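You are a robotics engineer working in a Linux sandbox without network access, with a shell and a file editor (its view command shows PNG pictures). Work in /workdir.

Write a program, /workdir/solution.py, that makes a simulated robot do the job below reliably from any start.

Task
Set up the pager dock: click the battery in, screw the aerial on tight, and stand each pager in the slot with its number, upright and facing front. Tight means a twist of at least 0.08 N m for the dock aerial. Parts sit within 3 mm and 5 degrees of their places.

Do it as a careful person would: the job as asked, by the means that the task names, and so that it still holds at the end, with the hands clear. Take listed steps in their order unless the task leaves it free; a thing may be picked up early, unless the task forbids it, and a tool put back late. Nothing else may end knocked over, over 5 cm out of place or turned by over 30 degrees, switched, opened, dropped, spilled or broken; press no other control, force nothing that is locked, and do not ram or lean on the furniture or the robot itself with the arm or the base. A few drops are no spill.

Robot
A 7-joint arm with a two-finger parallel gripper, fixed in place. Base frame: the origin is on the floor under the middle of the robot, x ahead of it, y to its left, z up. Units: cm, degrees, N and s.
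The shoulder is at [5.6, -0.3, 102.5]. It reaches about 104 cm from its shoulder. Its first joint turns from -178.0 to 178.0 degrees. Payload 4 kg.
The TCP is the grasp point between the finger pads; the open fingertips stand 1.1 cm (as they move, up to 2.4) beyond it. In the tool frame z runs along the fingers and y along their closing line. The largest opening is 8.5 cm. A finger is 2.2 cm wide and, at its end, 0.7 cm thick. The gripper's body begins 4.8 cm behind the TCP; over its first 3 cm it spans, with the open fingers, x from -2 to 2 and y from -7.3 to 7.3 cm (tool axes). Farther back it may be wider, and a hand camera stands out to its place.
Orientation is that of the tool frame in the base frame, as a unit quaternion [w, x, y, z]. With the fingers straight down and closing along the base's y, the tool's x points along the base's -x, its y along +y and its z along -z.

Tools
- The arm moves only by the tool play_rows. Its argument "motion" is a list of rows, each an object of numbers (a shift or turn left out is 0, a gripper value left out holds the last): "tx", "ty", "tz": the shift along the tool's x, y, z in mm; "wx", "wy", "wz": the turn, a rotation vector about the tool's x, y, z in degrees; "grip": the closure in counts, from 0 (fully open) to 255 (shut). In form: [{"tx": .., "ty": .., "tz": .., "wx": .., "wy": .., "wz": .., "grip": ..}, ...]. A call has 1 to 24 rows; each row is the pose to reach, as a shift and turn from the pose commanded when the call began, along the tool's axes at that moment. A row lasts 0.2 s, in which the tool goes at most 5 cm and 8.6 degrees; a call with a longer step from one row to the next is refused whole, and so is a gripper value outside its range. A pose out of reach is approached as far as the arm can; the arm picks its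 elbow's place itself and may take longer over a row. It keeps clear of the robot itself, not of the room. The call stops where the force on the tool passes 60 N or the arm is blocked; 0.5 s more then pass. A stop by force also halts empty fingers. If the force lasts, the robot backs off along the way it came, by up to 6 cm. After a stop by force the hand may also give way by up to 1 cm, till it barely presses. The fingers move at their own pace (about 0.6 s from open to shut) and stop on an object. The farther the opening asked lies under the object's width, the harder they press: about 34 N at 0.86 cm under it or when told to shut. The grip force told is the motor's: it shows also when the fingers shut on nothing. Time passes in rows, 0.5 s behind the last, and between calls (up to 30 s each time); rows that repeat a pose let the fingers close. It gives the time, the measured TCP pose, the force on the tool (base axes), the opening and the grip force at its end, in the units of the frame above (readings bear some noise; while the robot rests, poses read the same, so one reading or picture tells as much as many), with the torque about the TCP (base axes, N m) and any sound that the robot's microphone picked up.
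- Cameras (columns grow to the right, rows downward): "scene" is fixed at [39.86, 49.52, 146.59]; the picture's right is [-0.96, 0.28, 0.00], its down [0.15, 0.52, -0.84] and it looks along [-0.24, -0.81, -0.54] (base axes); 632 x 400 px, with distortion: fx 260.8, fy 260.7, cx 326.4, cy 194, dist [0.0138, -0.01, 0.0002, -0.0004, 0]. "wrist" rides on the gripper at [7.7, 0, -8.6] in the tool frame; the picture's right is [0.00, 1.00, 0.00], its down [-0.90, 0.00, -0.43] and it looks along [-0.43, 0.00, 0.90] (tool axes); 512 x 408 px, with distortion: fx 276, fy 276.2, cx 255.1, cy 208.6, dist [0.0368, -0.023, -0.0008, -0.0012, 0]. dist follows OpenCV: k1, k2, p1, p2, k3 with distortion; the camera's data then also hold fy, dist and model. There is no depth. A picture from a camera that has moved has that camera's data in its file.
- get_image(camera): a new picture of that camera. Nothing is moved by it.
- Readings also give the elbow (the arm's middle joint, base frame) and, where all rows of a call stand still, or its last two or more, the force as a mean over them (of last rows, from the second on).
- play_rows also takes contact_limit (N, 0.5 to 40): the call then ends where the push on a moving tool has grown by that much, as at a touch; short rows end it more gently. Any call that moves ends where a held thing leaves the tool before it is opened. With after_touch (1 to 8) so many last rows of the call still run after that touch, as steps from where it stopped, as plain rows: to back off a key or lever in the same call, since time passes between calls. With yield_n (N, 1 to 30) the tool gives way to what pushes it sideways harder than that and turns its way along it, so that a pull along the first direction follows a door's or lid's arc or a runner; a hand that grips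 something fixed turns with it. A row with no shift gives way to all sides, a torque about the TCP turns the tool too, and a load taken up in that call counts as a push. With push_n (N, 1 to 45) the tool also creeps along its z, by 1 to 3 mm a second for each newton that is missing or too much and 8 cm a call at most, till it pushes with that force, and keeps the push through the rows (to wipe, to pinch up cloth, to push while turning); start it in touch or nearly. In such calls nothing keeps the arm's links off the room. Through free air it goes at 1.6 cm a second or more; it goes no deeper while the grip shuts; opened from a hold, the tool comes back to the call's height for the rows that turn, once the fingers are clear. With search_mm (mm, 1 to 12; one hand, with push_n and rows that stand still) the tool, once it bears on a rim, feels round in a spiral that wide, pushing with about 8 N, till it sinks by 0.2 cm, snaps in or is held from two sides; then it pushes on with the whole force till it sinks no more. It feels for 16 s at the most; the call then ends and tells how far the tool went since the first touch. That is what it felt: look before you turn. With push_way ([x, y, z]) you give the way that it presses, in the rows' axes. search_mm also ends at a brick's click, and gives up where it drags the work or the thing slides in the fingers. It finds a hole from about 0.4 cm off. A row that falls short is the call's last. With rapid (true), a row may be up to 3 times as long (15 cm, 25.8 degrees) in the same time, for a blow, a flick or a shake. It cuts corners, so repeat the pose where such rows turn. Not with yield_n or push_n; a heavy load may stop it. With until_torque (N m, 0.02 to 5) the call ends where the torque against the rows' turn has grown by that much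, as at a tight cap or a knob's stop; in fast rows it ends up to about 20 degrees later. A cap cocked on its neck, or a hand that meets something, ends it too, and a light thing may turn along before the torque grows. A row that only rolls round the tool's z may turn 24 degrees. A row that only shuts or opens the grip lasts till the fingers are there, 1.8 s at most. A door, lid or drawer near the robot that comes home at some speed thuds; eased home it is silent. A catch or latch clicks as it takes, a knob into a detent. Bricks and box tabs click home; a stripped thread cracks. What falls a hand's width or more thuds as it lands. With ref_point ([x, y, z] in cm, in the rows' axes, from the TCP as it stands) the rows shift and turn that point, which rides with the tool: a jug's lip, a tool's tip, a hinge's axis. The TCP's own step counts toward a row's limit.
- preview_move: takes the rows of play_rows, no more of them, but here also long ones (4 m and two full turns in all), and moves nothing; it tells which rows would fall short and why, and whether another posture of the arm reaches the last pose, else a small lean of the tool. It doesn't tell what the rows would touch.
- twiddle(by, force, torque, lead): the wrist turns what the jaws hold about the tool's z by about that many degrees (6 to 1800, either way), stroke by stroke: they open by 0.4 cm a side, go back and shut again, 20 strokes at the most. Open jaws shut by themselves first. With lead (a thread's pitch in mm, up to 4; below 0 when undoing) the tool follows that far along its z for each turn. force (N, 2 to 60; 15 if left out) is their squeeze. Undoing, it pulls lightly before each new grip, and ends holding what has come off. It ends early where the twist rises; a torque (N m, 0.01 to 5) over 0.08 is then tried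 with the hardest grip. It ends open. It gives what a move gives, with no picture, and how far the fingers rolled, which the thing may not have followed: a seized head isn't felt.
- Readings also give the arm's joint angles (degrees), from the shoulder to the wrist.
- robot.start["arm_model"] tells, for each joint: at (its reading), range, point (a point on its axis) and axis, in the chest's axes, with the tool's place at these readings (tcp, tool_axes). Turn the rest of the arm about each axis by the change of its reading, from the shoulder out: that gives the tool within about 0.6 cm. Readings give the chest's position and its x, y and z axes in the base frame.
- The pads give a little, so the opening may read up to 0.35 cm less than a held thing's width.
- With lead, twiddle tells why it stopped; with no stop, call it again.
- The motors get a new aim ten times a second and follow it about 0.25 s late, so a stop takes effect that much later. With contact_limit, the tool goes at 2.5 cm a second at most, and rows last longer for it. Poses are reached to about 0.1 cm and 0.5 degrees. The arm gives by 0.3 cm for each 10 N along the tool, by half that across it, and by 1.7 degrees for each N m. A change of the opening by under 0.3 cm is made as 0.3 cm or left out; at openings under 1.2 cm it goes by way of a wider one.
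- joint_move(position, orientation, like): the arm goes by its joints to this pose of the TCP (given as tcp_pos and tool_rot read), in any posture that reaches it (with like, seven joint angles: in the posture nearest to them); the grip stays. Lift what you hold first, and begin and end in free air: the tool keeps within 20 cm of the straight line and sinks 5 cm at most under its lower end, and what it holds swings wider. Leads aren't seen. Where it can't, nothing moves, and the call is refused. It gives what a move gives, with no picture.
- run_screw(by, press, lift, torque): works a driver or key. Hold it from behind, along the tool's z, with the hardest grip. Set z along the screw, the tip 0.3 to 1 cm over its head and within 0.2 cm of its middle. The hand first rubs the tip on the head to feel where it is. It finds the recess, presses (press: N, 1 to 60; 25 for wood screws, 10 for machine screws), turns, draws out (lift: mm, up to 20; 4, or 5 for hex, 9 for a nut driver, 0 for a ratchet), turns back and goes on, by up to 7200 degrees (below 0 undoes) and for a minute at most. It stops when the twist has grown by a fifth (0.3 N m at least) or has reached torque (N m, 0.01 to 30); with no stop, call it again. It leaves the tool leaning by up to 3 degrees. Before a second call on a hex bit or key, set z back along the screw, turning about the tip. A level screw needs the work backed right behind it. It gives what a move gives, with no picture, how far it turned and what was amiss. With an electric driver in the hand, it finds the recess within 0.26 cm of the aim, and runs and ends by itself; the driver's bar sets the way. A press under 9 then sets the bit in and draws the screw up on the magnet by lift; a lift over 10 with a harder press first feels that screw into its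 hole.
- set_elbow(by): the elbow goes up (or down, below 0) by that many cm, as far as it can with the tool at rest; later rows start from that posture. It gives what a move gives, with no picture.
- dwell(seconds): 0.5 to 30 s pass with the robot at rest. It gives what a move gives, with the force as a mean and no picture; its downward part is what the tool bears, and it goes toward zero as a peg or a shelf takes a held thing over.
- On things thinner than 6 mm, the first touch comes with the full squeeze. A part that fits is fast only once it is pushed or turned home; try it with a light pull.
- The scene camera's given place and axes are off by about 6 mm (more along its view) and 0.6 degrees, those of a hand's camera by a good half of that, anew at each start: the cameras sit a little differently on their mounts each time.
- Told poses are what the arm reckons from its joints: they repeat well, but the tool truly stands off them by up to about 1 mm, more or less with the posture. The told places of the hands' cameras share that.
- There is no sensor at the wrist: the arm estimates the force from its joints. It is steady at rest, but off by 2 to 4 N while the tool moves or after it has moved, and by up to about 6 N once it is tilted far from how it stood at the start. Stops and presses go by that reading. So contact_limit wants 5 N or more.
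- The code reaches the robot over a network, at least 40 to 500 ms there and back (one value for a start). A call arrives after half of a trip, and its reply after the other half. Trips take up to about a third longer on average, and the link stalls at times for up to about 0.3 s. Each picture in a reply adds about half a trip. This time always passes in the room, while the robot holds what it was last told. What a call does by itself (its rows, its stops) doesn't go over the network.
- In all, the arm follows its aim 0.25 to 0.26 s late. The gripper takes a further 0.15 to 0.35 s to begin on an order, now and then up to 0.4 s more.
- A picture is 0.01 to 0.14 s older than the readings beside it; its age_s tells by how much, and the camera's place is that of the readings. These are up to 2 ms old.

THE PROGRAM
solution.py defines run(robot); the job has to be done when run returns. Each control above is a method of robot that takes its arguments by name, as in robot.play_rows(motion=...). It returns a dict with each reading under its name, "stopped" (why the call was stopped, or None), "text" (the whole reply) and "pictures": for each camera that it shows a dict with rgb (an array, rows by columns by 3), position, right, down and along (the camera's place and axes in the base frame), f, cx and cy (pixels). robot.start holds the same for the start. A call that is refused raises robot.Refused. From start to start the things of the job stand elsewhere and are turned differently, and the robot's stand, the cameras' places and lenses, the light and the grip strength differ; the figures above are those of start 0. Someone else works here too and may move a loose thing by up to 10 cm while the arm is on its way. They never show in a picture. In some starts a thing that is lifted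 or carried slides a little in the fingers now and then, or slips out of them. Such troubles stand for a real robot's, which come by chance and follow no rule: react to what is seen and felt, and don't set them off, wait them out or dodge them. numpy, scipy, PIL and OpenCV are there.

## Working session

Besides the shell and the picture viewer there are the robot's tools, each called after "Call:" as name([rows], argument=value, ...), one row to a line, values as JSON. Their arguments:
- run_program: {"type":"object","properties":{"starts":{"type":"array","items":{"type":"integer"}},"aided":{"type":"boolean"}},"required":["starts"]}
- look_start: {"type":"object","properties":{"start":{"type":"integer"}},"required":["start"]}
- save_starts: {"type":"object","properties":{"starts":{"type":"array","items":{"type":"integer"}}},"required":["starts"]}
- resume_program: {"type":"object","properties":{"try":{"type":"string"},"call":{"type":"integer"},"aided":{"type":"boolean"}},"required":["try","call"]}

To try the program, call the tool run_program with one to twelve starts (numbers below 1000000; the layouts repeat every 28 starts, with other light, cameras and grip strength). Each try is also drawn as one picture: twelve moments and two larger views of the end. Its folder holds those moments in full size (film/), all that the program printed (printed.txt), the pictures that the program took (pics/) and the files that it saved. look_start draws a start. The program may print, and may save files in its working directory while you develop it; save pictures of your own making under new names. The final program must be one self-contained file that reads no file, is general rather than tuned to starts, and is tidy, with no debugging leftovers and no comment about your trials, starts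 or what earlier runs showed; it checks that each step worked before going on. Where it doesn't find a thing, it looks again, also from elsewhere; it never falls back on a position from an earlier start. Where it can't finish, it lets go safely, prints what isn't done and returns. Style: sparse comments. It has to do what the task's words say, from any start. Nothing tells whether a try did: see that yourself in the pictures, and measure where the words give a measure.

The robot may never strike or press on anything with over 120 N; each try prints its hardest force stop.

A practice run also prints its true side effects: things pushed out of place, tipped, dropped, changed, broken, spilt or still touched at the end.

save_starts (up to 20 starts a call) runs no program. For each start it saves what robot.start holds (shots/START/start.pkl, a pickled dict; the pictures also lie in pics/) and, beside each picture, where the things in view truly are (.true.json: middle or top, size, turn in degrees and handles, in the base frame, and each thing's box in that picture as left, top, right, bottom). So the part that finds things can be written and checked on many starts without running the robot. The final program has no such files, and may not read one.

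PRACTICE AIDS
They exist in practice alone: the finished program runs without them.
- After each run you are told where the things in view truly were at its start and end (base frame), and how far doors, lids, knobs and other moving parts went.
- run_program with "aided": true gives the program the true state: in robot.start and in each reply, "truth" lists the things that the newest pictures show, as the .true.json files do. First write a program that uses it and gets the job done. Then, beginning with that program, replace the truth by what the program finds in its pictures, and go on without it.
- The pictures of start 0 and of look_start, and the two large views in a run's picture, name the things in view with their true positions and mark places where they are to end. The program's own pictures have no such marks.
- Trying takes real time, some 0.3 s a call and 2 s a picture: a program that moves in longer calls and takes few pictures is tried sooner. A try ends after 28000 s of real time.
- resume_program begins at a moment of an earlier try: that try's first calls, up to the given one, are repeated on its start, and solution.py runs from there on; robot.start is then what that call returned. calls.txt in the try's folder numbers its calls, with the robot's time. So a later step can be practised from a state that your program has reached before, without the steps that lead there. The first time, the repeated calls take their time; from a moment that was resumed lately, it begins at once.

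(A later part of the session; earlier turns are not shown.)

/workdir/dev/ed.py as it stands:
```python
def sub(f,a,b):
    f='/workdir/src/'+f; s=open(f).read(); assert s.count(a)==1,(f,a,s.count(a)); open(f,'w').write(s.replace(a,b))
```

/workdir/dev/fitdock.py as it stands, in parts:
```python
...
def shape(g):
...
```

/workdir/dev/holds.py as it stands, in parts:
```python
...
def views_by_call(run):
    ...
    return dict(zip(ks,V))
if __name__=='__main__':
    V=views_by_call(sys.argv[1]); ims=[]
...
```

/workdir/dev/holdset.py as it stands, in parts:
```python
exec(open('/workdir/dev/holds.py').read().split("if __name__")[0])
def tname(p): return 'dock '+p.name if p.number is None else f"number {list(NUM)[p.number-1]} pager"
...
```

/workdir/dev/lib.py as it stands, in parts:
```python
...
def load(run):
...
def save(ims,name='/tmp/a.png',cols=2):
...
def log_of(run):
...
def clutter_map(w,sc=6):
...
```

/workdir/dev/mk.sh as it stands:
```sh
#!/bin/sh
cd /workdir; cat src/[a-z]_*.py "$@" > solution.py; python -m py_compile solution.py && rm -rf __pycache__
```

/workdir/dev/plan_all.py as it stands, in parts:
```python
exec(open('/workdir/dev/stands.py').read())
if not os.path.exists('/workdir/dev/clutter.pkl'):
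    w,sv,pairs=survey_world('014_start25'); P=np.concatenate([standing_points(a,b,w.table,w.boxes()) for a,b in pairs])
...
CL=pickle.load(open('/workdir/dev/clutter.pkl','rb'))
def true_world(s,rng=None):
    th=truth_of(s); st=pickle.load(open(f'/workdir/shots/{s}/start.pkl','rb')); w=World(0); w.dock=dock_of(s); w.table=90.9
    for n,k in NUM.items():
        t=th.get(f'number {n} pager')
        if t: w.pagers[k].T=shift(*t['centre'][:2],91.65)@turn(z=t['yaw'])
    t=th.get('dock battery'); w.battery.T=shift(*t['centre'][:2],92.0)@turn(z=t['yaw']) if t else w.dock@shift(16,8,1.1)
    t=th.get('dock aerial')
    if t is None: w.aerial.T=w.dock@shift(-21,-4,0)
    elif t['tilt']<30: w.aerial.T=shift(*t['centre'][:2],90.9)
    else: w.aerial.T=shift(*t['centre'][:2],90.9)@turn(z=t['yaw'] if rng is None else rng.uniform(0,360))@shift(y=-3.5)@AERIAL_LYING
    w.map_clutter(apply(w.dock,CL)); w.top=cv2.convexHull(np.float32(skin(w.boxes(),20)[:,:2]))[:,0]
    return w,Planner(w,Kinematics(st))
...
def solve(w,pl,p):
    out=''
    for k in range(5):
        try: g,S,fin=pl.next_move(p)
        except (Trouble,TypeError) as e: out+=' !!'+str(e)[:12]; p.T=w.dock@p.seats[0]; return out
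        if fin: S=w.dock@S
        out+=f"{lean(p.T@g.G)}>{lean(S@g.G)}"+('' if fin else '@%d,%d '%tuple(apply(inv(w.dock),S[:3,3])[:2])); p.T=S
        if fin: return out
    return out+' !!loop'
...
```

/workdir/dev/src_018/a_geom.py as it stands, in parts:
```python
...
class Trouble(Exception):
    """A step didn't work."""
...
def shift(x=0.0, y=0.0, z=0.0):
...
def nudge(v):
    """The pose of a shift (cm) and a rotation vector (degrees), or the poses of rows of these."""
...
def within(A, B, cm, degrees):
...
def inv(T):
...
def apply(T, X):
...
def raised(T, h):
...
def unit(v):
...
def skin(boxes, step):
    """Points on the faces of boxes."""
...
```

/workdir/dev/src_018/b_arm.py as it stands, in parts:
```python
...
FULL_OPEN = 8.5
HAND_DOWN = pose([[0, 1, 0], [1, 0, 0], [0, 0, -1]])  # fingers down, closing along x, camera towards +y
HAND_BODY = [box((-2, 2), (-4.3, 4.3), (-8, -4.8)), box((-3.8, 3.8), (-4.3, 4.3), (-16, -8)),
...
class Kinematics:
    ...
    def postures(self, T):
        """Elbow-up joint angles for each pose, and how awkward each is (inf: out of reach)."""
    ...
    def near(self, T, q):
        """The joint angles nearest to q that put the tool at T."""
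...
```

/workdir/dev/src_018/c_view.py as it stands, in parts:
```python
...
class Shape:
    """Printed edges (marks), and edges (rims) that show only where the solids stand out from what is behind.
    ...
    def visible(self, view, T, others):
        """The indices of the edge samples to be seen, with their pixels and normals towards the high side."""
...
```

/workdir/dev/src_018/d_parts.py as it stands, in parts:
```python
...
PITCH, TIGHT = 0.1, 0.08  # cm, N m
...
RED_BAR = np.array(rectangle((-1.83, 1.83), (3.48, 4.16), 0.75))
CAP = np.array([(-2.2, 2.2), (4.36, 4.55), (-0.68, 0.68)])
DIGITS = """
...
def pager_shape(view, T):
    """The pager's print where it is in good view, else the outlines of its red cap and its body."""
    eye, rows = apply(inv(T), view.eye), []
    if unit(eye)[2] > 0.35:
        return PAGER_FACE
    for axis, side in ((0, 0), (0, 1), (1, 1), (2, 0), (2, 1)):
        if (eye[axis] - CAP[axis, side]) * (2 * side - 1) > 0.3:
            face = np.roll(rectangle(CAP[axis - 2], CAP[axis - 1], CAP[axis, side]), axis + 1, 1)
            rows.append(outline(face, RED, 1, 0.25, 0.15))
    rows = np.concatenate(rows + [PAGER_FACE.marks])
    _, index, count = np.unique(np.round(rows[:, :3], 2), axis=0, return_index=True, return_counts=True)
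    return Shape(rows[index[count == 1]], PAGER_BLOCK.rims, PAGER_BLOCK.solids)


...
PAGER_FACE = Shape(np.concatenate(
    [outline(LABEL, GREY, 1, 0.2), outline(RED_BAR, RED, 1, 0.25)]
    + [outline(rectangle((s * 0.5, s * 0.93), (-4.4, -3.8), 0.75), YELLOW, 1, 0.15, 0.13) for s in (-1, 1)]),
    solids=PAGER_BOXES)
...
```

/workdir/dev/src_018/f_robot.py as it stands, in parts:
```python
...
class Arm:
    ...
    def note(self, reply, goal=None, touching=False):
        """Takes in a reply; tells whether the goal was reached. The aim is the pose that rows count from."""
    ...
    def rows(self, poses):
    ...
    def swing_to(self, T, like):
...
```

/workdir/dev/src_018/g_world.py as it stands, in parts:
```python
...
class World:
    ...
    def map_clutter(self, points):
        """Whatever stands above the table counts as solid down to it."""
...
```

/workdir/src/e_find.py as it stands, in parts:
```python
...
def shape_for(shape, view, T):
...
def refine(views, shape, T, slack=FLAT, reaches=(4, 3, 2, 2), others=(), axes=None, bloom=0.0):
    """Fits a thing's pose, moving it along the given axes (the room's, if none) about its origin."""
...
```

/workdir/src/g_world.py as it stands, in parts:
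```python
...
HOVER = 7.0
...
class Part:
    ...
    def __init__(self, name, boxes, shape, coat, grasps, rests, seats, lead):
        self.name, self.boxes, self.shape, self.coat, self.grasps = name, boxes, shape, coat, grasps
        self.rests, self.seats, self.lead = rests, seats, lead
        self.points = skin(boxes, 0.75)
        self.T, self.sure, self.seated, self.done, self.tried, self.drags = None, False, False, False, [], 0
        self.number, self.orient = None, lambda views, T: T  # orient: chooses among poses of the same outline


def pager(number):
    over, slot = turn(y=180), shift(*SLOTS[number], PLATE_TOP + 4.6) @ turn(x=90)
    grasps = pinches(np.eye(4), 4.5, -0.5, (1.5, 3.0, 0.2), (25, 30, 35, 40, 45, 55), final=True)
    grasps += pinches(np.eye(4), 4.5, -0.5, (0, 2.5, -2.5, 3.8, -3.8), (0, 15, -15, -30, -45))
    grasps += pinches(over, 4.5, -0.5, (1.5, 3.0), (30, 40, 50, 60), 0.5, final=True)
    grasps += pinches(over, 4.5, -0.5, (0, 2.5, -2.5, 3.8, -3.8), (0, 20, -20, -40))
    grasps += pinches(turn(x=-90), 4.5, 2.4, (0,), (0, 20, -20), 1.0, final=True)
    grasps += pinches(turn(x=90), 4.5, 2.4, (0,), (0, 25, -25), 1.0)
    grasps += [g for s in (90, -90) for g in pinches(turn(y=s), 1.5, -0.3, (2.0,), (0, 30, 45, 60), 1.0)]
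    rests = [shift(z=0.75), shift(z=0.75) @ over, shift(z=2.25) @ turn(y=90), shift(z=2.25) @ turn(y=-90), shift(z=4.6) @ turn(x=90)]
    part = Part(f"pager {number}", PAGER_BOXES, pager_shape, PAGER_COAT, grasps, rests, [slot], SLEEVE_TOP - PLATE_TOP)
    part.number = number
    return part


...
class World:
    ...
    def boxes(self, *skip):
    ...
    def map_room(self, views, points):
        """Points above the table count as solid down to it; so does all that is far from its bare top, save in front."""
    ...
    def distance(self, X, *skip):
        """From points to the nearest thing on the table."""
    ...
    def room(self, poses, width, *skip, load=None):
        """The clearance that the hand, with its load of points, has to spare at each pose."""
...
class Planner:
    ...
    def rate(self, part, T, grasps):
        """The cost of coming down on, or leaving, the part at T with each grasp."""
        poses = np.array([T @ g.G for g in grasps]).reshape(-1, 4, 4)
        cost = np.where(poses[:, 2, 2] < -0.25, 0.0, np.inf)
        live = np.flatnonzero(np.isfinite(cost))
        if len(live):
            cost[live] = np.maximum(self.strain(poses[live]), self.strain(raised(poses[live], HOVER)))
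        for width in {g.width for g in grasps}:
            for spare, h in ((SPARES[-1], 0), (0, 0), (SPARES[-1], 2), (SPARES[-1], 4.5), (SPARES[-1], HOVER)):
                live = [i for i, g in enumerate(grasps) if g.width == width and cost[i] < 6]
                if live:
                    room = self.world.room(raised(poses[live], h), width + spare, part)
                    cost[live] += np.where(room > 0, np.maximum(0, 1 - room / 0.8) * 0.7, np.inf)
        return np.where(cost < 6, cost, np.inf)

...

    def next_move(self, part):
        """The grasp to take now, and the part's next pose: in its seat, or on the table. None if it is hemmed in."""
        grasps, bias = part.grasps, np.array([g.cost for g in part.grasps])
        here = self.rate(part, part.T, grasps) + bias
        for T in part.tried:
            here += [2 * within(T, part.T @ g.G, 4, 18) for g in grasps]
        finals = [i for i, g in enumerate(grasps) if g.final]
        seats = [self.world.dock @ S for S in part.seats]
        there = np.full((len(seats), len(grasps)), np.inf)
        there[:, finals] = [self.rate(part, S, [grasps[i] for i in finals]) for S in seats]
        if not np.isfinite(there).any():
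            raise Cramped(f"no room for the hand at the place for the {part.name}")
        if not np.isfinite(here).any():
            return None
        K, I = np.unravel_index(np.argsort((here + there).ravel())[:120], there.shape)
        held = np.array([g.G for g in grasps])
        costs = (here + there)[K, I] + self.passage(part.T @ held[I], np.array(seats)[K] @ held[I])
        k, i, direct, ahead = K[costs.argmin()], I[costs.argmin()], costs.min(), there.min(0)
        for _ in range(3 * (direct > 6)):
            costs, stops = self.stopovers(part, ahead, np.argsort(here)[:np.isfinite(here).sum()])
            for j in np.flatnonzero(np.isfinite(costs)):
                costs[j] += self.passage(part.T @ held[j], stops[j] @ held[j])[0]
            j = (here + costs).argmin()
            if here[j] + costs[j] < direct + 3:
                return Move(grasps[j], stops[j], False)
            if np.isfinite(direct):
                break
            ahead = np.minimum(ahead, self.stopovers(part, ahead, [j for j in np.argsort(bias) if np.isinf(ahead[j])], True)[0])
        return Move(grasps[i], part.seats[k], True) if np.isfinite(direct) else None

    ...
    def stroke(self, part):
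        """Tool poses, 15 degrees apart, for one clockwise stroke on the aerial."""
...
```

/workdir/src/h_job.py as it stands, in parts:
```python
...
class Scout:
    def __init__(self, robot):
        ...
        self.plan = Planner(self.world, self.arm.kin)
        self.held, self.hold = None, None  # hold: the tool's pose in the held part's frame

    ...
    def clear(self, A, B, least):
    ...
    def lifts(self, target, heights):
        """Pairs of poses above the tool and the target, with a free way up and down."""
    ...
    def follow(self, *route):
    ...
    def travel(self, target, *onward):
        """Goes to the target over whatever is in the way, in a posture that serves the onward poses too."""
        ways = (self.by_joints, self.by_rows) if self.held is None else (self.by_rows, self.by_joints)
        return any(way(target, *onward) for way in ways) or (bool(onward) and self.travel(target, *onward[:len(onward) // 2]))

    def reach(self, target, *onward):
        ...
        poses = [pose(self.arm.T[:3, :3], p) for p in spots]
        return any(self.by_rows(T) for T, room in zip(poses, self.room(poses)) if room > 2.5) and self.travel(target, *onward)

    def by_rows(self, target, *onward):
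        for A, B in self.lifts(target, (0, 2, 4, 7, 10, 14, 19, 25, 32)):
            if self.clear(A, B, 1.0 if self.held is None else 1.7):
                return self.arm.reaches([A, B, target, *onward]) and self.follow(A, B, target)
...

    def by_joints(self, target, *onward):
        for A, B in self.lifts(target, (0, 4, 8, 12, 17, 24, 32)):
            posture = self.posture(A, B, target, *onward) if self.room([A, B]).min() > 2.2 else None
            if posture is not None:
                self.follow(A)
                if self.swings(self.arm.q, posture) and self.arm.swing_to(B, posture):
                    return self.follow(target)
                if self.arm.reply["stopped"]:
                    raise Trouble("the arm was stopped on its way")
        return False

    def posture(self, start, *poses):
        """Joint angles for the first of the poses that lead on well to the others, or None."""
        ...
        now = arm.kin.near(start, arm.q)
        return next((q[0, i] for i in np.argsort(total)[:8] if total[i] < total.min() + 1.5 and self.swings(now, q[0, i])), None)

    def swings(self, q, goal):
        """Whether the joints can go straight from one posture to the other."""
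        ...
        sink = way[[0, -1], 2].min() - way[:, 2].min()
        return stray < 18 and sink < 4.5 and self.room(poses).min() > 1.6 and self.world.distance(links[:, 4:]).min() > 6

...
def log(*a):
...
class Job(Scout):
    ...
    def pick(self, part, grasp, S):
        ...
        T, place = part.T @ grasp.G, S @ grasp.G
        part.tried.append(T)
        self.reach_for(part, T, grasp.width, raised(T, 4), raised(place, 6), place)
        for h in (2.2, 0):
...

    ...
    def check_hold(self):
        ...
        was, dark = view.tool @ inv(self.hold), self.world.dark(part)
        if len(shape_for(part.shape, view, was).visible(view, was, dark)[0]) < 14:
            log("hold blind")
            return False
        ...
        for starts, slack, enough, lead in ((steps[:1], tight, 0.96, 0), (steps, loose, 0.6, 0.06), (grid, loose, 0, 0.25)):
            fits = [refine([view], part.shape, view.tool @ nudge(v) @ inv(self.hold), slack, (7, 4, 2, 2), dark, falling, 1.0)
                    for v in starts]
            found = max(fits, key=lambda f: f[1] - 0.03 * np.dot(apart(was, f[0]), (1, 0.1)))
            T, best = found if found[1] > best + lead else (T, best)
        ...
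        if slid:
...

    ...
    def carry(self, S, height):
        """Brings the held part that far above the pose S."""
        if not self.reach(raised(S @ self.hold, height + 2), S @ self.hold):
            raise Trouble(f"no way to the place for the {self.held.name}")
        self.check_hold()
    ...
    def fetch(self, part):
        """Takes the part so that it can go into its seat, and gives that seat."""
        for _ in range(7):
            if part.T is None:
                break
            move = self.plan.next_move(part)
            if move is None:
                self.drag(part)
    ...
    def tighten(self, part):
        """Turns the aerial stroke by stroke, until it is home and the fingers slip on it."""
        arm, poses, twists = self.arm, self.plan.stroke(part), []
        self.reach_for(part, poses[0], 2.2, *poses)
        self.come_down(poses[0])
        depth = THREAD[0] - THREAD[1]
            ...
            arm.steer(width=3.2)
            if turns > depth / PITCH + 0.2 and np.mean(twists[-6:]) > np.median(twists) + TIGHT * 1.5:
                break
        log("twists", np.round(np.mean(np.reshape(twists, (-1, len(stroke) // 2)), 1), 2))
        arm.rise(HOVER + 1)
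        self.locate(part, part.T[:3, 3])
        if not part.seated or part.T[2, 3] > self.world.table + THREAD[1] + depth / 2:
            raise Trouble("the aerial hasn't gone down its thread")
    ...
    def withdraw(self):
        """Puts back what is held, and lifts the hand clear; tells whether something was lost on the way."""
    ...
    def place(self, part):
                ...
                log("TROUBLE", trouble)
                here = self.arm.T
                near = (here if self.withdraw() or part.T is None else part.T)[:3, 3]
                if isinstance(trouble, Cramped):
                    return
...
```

```bash
cd /workdir && cat > dev/state.py <<'E'
exec(open('/workdir/dev/holds.py').read().split("if __name__")[0])
def job_at(run,call):
    """A Job with the world as it was at that call (rebuilt from the log)."""
    st,L=log_of(run); V=views_by_call(run)
    class R:
        start=st; Refused=Exception
    j=Job(R); sw=[v for v in V.values() if 'sweep' in v.stack]; s0=next(v.state for v in V.values() if 'survey' not in v.stack)
    for v in sw: v.cam=v.told@s0['mount']
    def put(s):
        j.world.dock,j.world.table,j.arm.mount=s['dock'],s['table'],s['mount']
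        for p in j.world.parts: p.T=s['parts'][p.name]
    put(s0); j.map_room(list(zip(sw[::2],sw[1::2])))
    s=V[max(k for k in V if k<=call)].state; put(s)
    j.arm.note(next(e[2] for e in L[:call][::-1] if 'tcp_pos' in e[2]))
    if s['held']: j.held=next(p for p in j.world.parts if p.name==s['held']); j.hold=s['hold']
    return j,V,L
E
cat > /tmp/q.py <<'E'
exec(open('/workdir/dev/state.py').read())
j,V,L=job_at('019_start6',264); w=j.world; p=w.pagers[7]; w.pagers[3].T=w.dock@w.pagers[3].seats[0]
save([clutter_map(w,6)])
m=j.plan.next_move(p); T=p.T@m.grasp.G; place=w.dock@m.to@m.grasp.G; print(m.final,m.grasp.G[:3,2:].T, apply(inv(w.dock),j.arm.kin.shoulder))
tg=raised(T,HOVER); on=[T,raised(T,4),raised(place,6),place]
q,c=j.arm.kin.postures(np.array([tg]+on))
for a,b in zip(q,c): print(np.round(a[b.argmin()]),b.min(),np.isfinite(b).sum())
print('now',j.arm.q)
for A,B in j.lifts(tg,(0,4,8,12,17,24,32)):
    q,c=j.arm.kin.postures(B); now=j.arm.kin.near(A,j.arm.q); g=q[0,c[0].argmin()]
    poses,links=j.arm.kin.links(np.linspace(now,g,60)); way=poses[:,:3,3]
    print(j.room([A,B]),c.min(),np.round(g),'stray',cKDTree(np.linspace(way[0],way[-1],30)).query(way)[0].max(),'sink',way[[0,-1],2].min()-way[:,2].min(),j.room(poses).min(),w.distance(links[:,4:]).min())
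E
python /tmp/q.py
```

```text
True [[ 0.   -0.5  -0.87]
 [ 0.    0.73  1.91]] [  0.09 -56.07  11.57]
[ -61.   42.   12.   60.    4.  106. -155.] 0.5973330367279287 13
[ -61.   45.   12.   67.    3.   96. -157.] 0.4358916451514124 14
[ -61.   43.   12.   63.    4.  102. -156.] 0.39750692185216285 12
[-32.   9.  25. 132.  32. -23. 153.] 0.6679886674966254 16
[ -85.   24.  -40.  135.   -9.  -35. -158.] 1.0883652182081773 14
now [-37.7  -4.6   3.7 125.2   8.9  16.9 -11.1]
[3.   0.89] 0.5973330367279287 [ -61.   42.   12.   60.    4.  106. -155.] stray 4.413890590503259 sink 0.6936638170986811 0.9039046764373779 7.263954162597656
[3.   0.89] 1.8194274453589148 [ -62.   41.   12.   54.    5.  113. -154.] stray 4.93532426643081 sink 2.224691554525805 0.9034736156463623 8.321036338806152
[3.   1.12] inf [ -67.   41.    0.   47.   11.  120. -158.] stray 4.847842518162955 sink 2.259356100513486 1.1326942443847656 9.0
[3.  2.7] inf [ -67.   42.    0.   38.   12.  128. -156.] stray 4.6901951063828635 sink 1.672728212787078 2.3459441661834717 9.0
[3. 3.] inf [ -67.   46.    0.   21.   15.  141. -152.] stray 5.0744289974375105 sink 0.5572270804757977 3.0 9.0
[3. 3.] inf [ -67.   50.    0.    5.   20.  152. -145.] stray 5.533262858335556 sink 0.0 3.0 9.0
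[3. 3.] inf [ -67.   74.    0.    5.   12.  129. -156.] stray 8.597410246768883 sink 0.0 -2.0000000476837156 2.5572707653045654
```

View /tmp/a.png

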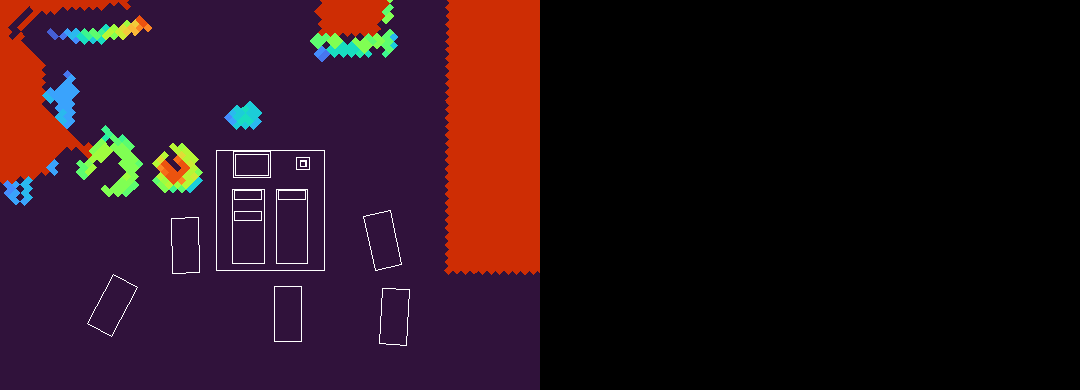

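```bash
cd /workdir && cat > dev/tw.py <<'E'
import pickle,sys,glob,numpy as np
np.set_printoptions(suppress=True,linewidth=220,precision=2)
for d in sorted(x for a in sys.argv[1:] for x in glob.glob(f'/workdir/runs/{a}*')):
    st,L=pickle.load(open(d+'/log.pkl','rb')); rows=[];cur=None
    for n,a,r,stack,s in L:
        if stack[-2:]==['tighten','steer'] or stack[-3:-1]==['tighten','steer']:
            m=a['motion']
            if 'grip' in m[0]:
                if m[0]['grip']==255: cur=[r['torque'][2]]; gf=r['gripper_force']; q=r['tool_rot']
                else: cur.append(r['torque'][2]); rows.append(cur); cur=None
            elif cur is not None: cur.append(r['torque'][2])
    if not rows: continue
    print(d[-12:],'grip',gf,'lean %.0f'%np.degrees(np.arccos(2*(q[1]**2+q[2]**2)-1)))
    print(np.array([x for x in rows if len(x)==len(rows[-1])]).T)
E
python dev/tw.py 019
```

```text
s/019_start3 grip 35.8 lean 10
[[-0.09 -0.29 -0.14 -0.33 -0.2  -0.15 -0.2  -0.22 -0.22 -0.11 -0.15 -0.1  -0.17 -0.26 -0.19 -0.17 -0.16 -0.24]
 [ 0.04 -0.01 -0.05 -0.14 -0.19 -0.02 -0.18 -0.1  -0.11 -0.13 -0.07 -0.09 -0.15 -0.05 -0.13 -0.11  0.01  0.09]
 [ 0.01 -0.01 -0.06 -0.03 -0.04 -0.08 -0.1  -0.14 -0.04  0.03 -0.04  0.03 -0.15 -0.16 -0.06 -0.16  0.05  0.14]
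 [ 0.   -0.06  0.    0.03 -0.13 -0.03 -0.04 -0.08 -0.09 -0.08 -0.09 -0.04 -0.05 -0.01 -0.08  0.15  0.13  0.19]
 [ 0.   -0.03  0.03  0.04 -0.11  0.    0.   -0.15 -0.09 -0.13  0.   -0.06 -0.05  0.01 -0.02  0.03 -0.02 -0.09]]
s/019_start4 grip 42.3 lean 20
[[ 0.16 -0.09  0.09 -0.03  0.05  0.07  0.01 -0.1   0.01  0.06 -0.02  0.16 -0.09 -0.15 -0.03 -0.04  0.   -0.07]
 [-0.02 -0.04 -0.16  0.03  0.02 -0.1  -0.16 -0.04  0.   -0.02  0.01 -0.07  0.03 -0.1  -0.1  -0.05  0.37  0.41]
 [-0.1  -0.14 -0.07 -0.03 -0.05 -0.04 -0.07  0.   -0.08 -0.15 -0.12  0.07 -0.1  -0.09 -0.1   0.    0.38  0.33]
 [-0.07 -0.2  -0.03 -0.15 -0.08 -0.01  0.01  0.02  0.02 -0.11  0.04  0.04 -0.18 -0.09 -0.16  0.24  0.39  0.25]
 [-0.04 -0.21 -0.02 -0.16 -0.04 -0.02 -0.01  0.   -0.04 -0.12  0.    0.03 -0.21 -0.05 -0.18 -0.05  0.03 -0.06]]
s/019_start6 grip 29.6 lean 10
[[ 0.09  0.01  0.13 -0.13  0.14  0.06  0.03  0.   -0.04  0.02  0.13  0.03 -0.09  0.03 -0.12 -0.03 -0.24 -0.05]
 [-0.06 -0.07  0.12 -0.16 -0.07  0.35 -0.08 -0.11  0.11 -0.08  0.08 -0.01 -0.07  0.11 -0.06  0.04  0.26  0.41]
 [ 0.1  -0.03 -0.01 -0.05  0.05 -0.06  0.04  0.18  0.04  0.1   0.   -0.02  0.02 -0.08  0.03  0.22  0.1   0.21]
 [ 0.05  0.11 -0.02 -0.01  0.04  0.09  0.14 -0.1  -0.03  0.    0.07 -0.01 -0.03 -0.06  0.02  0.22  0.29  0.28]
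 [ 0.02  0.07 -0.11  0.01  0.07  0.09  0.04 -0.03 -0.07 -0.11  0.16  0.03  0.11 -0.14  0.12  0.06  0.08  0.12]]
```

```bash
cd /workdir && python - <<'E'
exec(open('/workdir/dev/ed.py').read())
sub('d_parts.py','''    rows = np.concatenate(rows + [PAGER_FACE.marks])
''','''    rows = np.concatenate(rows + [PAGER_FACE.marks[:None if unit(eye)[2] > GRAZING else 0]])
''')
sub('d_parts.py','''CAP = np.array(''','''GRAZING = 0.22  # seen flatter than this, a pager's face mirrors what lies behind it
CAP = np.array(''')
sub('h_job.py','''        if len(shape_for(part.shape, view, was).visible(view, was, dark)[0]) < 14:
''','''        shape, turning = shape_for(part.shape, view, was), np.ones(6)
        if part.number and abs(unit(apply(inv(was), view.eye))[2]) < GRAZING:
            shape, turning[4] = Shape(shape.marks, solids=shape.solids), 0.1
        if len(shape.visible(view, was, dark)[0]) < 14:
''')
sub('h_job.py','''            fits = [refine([view], part.shape, view.tool @ nudge(v) @ inv(self.hold), slack, (7, 4, 2, 2), dark, falling, 1.0)
                    for v in starts]
''','''            fits = [refine([view], shape, view.tool @ nudge(v) @ inv(self.hold), slack * turning, (7, 4, 2, 2), dark, falling, 1.0)
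                    for v in starts * turning]
''')
sub('g_world.py','''    rests = [shift(z=0.75), shift(z=0.75) @ over,''','''    grasps = [g._replace(cost=g.cost + g.final * (abs(unit(apply(g.G, LENS))[2]) < GRAZING)) for g in grasps]
    rests = [shift(z=0.75), shift(z=0.75) @ over,''')
sub('b_arm.py','''HAND_DOWN =''','''LENS = (7.7, 0, -8.6)
HAND_DOWN =''')
sub('g_world.py','''                    cost[live] += np.where(room > 0, np.maximum(0, 1 - room / 0.8) * 0.7, np.inf)
        return''','''                    cost[live] += np.where(room > 0.8 * (h == HOVER), np.maximum(0, 1 - room / (0.8 + 1.7 * (h == HOVER))) * 0.7, np.inf)
        for F in part.failed:
            cost += 1.5 * ((np.linalg.norm((poses - F)[:, :3, 3], axis=1) < 4) & (np.linalg.norm((poses - F)[:, :3, :3], axis=(1, 2)) < 0.45))
        return''')
sub('g_world.py','''        for T in part.tried:
            here += [2 * within(T, part.T @ g.G, 4, 18) for g in grasps]
''','')
sub('g_world.py','''self.done, self.tried, self.drags''','''self.done, self.failed, self.drags''')
sub('g_world.py','''    def next_move(self, part):''','''    def next_move(self, part, regrasps=0):''')
sub('g_world.py','''< direct + 3:''','''< direct + 3 - 2 * regrasps:''')
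sub('h_job.py','''        for _ in range(7):
            if part.T is None:
                break
            move = self.plan.next_move(part)
''','''        for regrasps in range(7):
            if part.T is None:
                break
            move = self.plan.next_move(part, regrasps)
''')
sub('h_job.py','''        part.tried.append(T)
''','''        self.goal = T
''')
sub('h_job.py','''        """Brings the held part that far above the pose S."""
''','''        """Brings the held part that far above the pose S."""
        self.goal = S @ self.hold
''')
sub('h_job.py','''        self.held, self.hold = None, None  # hold''','''        self.goal, self.held, self.hold = None, None, None  # hold''')
sub('h_job.py','''                here = self.arm.T
                near = (here if self.withdraw() or part.T is None else part.T)[:3, 3]
''','''                here, lost = self.arm.T, self.withdraw()
                near = (here if lost or part.T is None else part.T)[:3, 3]
                part.failed += [] if lost or self.goal is None else [self.goal]
''')
sub('h_job.py','''        arm, poses, twists = self.arm, self.plan.stroke(part), []
''','''        arm, poses, twists = self.arm, self.plan.stroke(part), []
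        self.goal = poses[0]
''')
sub('h_job.py','''TIGHT * 1.5:
                break
''','''TIGHT * 1.5:
                break
        else:
            if np.mean(twists[-18:]) < np.median(twists) + TIGHT:
                raise Trouble("the aerial isn't tight yet")
''')
sub('h_job.py','''        for A, B in self.lifts(target, (0, 4, 8, 12, 17, 24, 32)):
            posture = self.posture(A, B, target, *onward) if self.room([A, B]).min() > 2.2 else None
            if posture is not None:
                self.follow(A)
                if self.swings(self.arm.q, posture) and self.arm.swing_to(B, posture):
                    return self.follow(target)
                if self.arm.reply["stopped"]:
                    raise Trouble("the arm was stopped on its way")
        return False

    def posture(self, start, *poses):''','''        for A, B in self.lifts(target, (0, 4, 8, 12, 17, 24, 32)):
            posture = self.posture(least, A, B, target, *onward) if self.room([A, B]).min() > 1.3 * least else None
            if posture is not None:
                self.follow(A)
                if self.swings(self.arm.q, posture, least) and self.arm.swing_to(B, posture):
                    return self.follow(target)
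                if self.arm.reply["stopped"]:
                    raise Trouble("the arm was stopped on its way")
        return False

    def posture(self, least, start, *poses):''')
sub('h_job.py','''    def by_joints(self, target, *onward):''','''    def by_joints(self, least, target, *onward):''')
sub('h_job.py','''    def by_rows(self, target, *onward):
        for A, B in self.lifts(target, (0, 2, 4, 7, 10, 14, 19, 25, 32)):
            if self.clear(A, B, 1.0 if self.held is None else 1.7):''','''    def by_rows(self, least, target, *onward):
        for A, B in self.lifts(target, (0, 2, 4, 7, 10, 14, 19, 25, 32)):
            if self.clear(A, B, least):''')
sub('h_job.py','''        return any(way(target, *onward) for way in ways) or (bool(onward) and self.travel(target, *onward[:len(onward) // 2]))
''','''        return (any(way(least, target, *onward) for least in (1.7, 0.6) for way in ways)
                or (bool(onward) and self.travel(target, *onward[:len(onward) // 2])))
''')
sub('h_job.py','''any(self.by_rows(T) for T''','''any(self.by_rows(1.0, T) for T''')
sub('h_job.py','''and self.swings(now, q[0, i])), None)''','''and self.swings(now, q[0, i], least)), None)''')
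sub('h_job.py','''    def swings(self, q, goal):''','''    def swings(self, q, goal, least):''')
sub('h_job.py','''self.room(poses).min() > 1.6 and''','''self.room(poses).min() > least and''')
E
grep -n "def room" -A8 src/h_job.py
```

```text
13:    def room(self, poses):
14-        load = None if self.held is None else apply(inv(self.hold), self.held.points)
15-        room = self.world.room(poses, self.arm.width, self.held, load=load)
16-        if self.world.table is not None:
17-            points = hand_points(round(self.arm.width, 1))[0] if load is None else load
18-            room = np.minimum(room, apply(np.reshape(poses, (-1, 4, 4)), points)[..., 2].min(1) - self.world.table)
19-        return room
20-
21-    def clear(self, A, B, least):
```

```bash
cd /workdir && python - <<'E'
s=open('dev/plan_all.py').read()
a=s.index("if not os.path.exists"); b=s.index("def true_world")
s=s[:a]+'''if not os.path.exists('/workdir/dev/clutter2.pkl'):
    exec(open('/workdir/dev/state.py').read()); w=job_at('019_start6',100)[0].world
    pickle.dump((w.dock,w.corner,w.clutter,w.ground),open('/workdir/dev/clutter2.pkl','wb'))
CL=pickle.load(open('/workdir/dev/clutter2.pkl','rb'))
def graft(w):
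    D,c,cl,g=CL; w.corner=np.r_[w.dock[:2,3]-70,w.table]; w.unknown_below=-np.inf
    X=apply(D@inv(w.dock),w.corner+np.moveaxis(np.indices(cl.shape),0,-1))-c
    w.clutter=ndimage.map_coordinates(cl,np.moveaxis(X,-1,0),order=1,mode='nearest'); w.ground=ndimage.map_coordinates(g,np.moveaxis(X[:,:,0,:2],-1,0),order=1,mode='nearest')
'''+s[b:]
s=s.replace("w.map_clutter(apply(w.dock,CL)); w.top=cv2.convexHull(np.float32(skin(w.boxes(),20)[:,:2]))[:,0]","graft(w)").replace("pl.next_move(p)","pl.next_move(p,k)")
open('dev/plan_all.py','w').write(s)
E
python dev/plan_all.py 6 && (OMP_NUM_THREADS=1 python dev/plan_all.py $(seq 0 2 27) > /tmp/p0 & OMP_NUM_THREADS=1 python dev/plan_all.py $(seq 1 2 27) > /tmp/p1; wait; sort -n /tmp/p0 /tmp/p1 | sed 's/@[-0-9,]* /~/g')
```

```text
6 b:12>12 a:7>7@-21,-21 35>62@-21,-21 15>15 S7/10 4:25>65 8:25>65 3:25>65 7:30>60 2:15>15@-15,-17 30>60 6:30>60 1:0>0@2,-17 40>50 5:0>0@18,-17 40>50 34s
0 b:12>12 a:30>30 S7/20 4:25>65 8:25>65 3:25>65 7:25>65 2:15>15~30>60 6:0>0~25>65 1:25>65 5:0>0~40>50 20s
1 b:12>12 a:7>7~35>62~15>15 S7/10 4:25>65 8:25>65 3:25>65 7:30>60 2:15>15~30>60 6:30>60 1:0>0~40>50 5:0>0~40>50 34s
2 b:32>32 a:30>30 S7/30 4:25>65 8:0>0~25>65 3:25>65 7:25>65 2:15>15~25>65 6:25>65 1:25>65 5:15>15~25>65 20s
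3 b:12>12 a:30>30 S7/10 4:25>65 8:25>65 3:30>60 7:30>60 2:15>15~30>60 6:0>0~30>60 1:35>55 5:0>0~40>50 21s
4 b:32>32 a:15>15 S7/20 4:25>65 8:25>65 3:25>65 7:25>65 2:0>0~25>65 6:0>0~25>65 1:25>65 5:0>0~30>60 21s
5 b:22>22 a:15>15 S7/20 4:25>65 8:25>65 3:25>65 7:25>65 2:15>15~25>65 6:15>15~45>45 1:25>65 5:0>0~30>60 19s
6 b:12>12 a:7>7~35>62~15>15 S7/10 4:25>65 8:25>65 3:25>65 7:30>60 2:15>15~30>60 6:30>60 1:0>0~40>50 5:0>0~40>50 33s
7 b:12>12 a:7>7~35>62~15>15 S7/10 4:25>65 8:25>65 3:25>65 7:25>65 2:0>0~40>50 6:0>0~30>60 1:35>55 5:0>0~35>55 32s
8 b:12>12 a:15>15 S7/20 4:25>65 8:25>65 3:25>65 7:25>65 2:0>0~25>65 6:15>15~30>60 1:25>65 5:0>0~30>60 19s
9 b:22>22 a:15>15 S7/20 4:25>65 8:25>65 3:25>65 7:25>65 2:15>15~25>65 6:0>0~30>60 1:25>65 5:0>0~30>60 20s
10 b:0>0 a:15>15 S7/0 4:35>55 8:25>65 3:25>65 7:40>50 2:15>15~25>65 6:0>0~30>60 1:25>65 5:25>65 16s
11 b:0>0 a:30>30 S7/0 4:35>55 8:30>60 3:40>50 7:40>50 2:0>0~40>50 6:0>0~40>50 1:0>0~40>50 5:0>0~55>35 26s
12 b:0>0 a:0>0 S7/0 4:30>60 8:30>60 3:30>60 7:40>50 2:15>15~45>45 6:0>0~40>50 1:0>0~55>35 5:0>0~45>45 26s
13 b:12>12~22>22 a:15>15 S7/10 4:25>65 8:25>65 3:30>60 7:25>65 2:15>15~30>60 6:0>0~30>60 1:0>0~55>35 5:0>0~35>55 30s
14 b:12>12 a:35>62~15>15 S7/10 4:25>65 8:30>60 3:25>65 7:30>60 2:0>0~25>65 6:30>60 1:30>60 5:0>0~55>35 24s
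15 b:12>12 a:15>15 S7/10 4:25>65 8:25>65 3:30>60 7:30>60 2:15>15~30>60 6:0>0~30>60 1:0>0~55>35 5:0>0~35>55 25s
16 b:12>12 a:15>15 S7/10 4:25>65 8:25>65 3:25>65 7:25>65 2:0>0~30>60 6:0>0~30>60 1:0>0~55>35 5:0>0~45>45 26s
17 b:22>22 a:15>15 S7/20 4:25>65 8:0>0~25>65 3:25>65 7:25>65 2:15>15~25>65 6:0>0~25>65 1:0>0~40>50 5:0>0~30>60 28s
18 b:12>12 a:35>62~15>15 S7/20 4:25>65 8:25>65 3:25>65 7:25>65 2:15>15~30>60 6:25>65 1:25>65 5:0>0~30>60 19s
19 b:12>12 a:15>15 S7/20 4:25>65 8:25>65 3:25>65 7:25>65 2:30>30~40>50 6:25>65 1:25>65 5:0>0~30>60 14s
20 b:22>22~22>22 a:15>15 S7/10 4:25>65 8:25>65 3:30>60 7:30>60 2:0>0~45>45 6:30>60 1:0>0~55>35 5:0>0~40>50 27s
21 b:22>22 a:30>30 S7/30 4:25>65 8:25>65 3:25>65 7:25>65 2:0>0~25>65 6:0>0~25>65 1:25>65 5:0>0~25>65 18s
22 b:22>22 a:15>15 S7/20 4:25>65 8:25>65 3:25>65 7:25>65 2:0>0~25>65 6:15>15~45>45 1:25>65 5:0>0~30>60 18s
23 b:22>22 a:30>30 S7/20 4:25>65 8:25>65 3:25>65 7:25>65 2:30>30~25>65 6:0>0~25>65 1:0>0~30>60 5:0>0~30>60 23s
24 b:12>12 a:35>62~15>15 S7/10 4:25>65 8:25>65 3:30>60 7:30>60 2:15>15~30>60 6:0>0~35>55 1:0>0~40>50 5:0>0~40>50 30s
25 b:0>0 a:15>15 S7/0 4:30>60 8:30>60 3:30>60 7:40>50 2:15>15~55>35 6:0>0~45>45 1:0>0~55>35 5:0>0~55>35 25s
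26 b:12>12 a:7>7~35>62~15>15 S7/20 4:25>65 8:25>65 3:25>65 7:25>65 2:30>30~25>65 6:0>0~25>65 1:25>65 5:0>0~30>60 30s
27 b:22>22 a:15>15 S7/20 4:25>65 8:25>65 3:25>65 7:25>65 2:15>15~25>65 6:25>65 1:0>0~30>60 5:0>0~30>60 20s
```

```bash
cd /workdir && dev/mk.sh dev/tail.py; cp -r src dev/src_020
```

```text
(no output)
```

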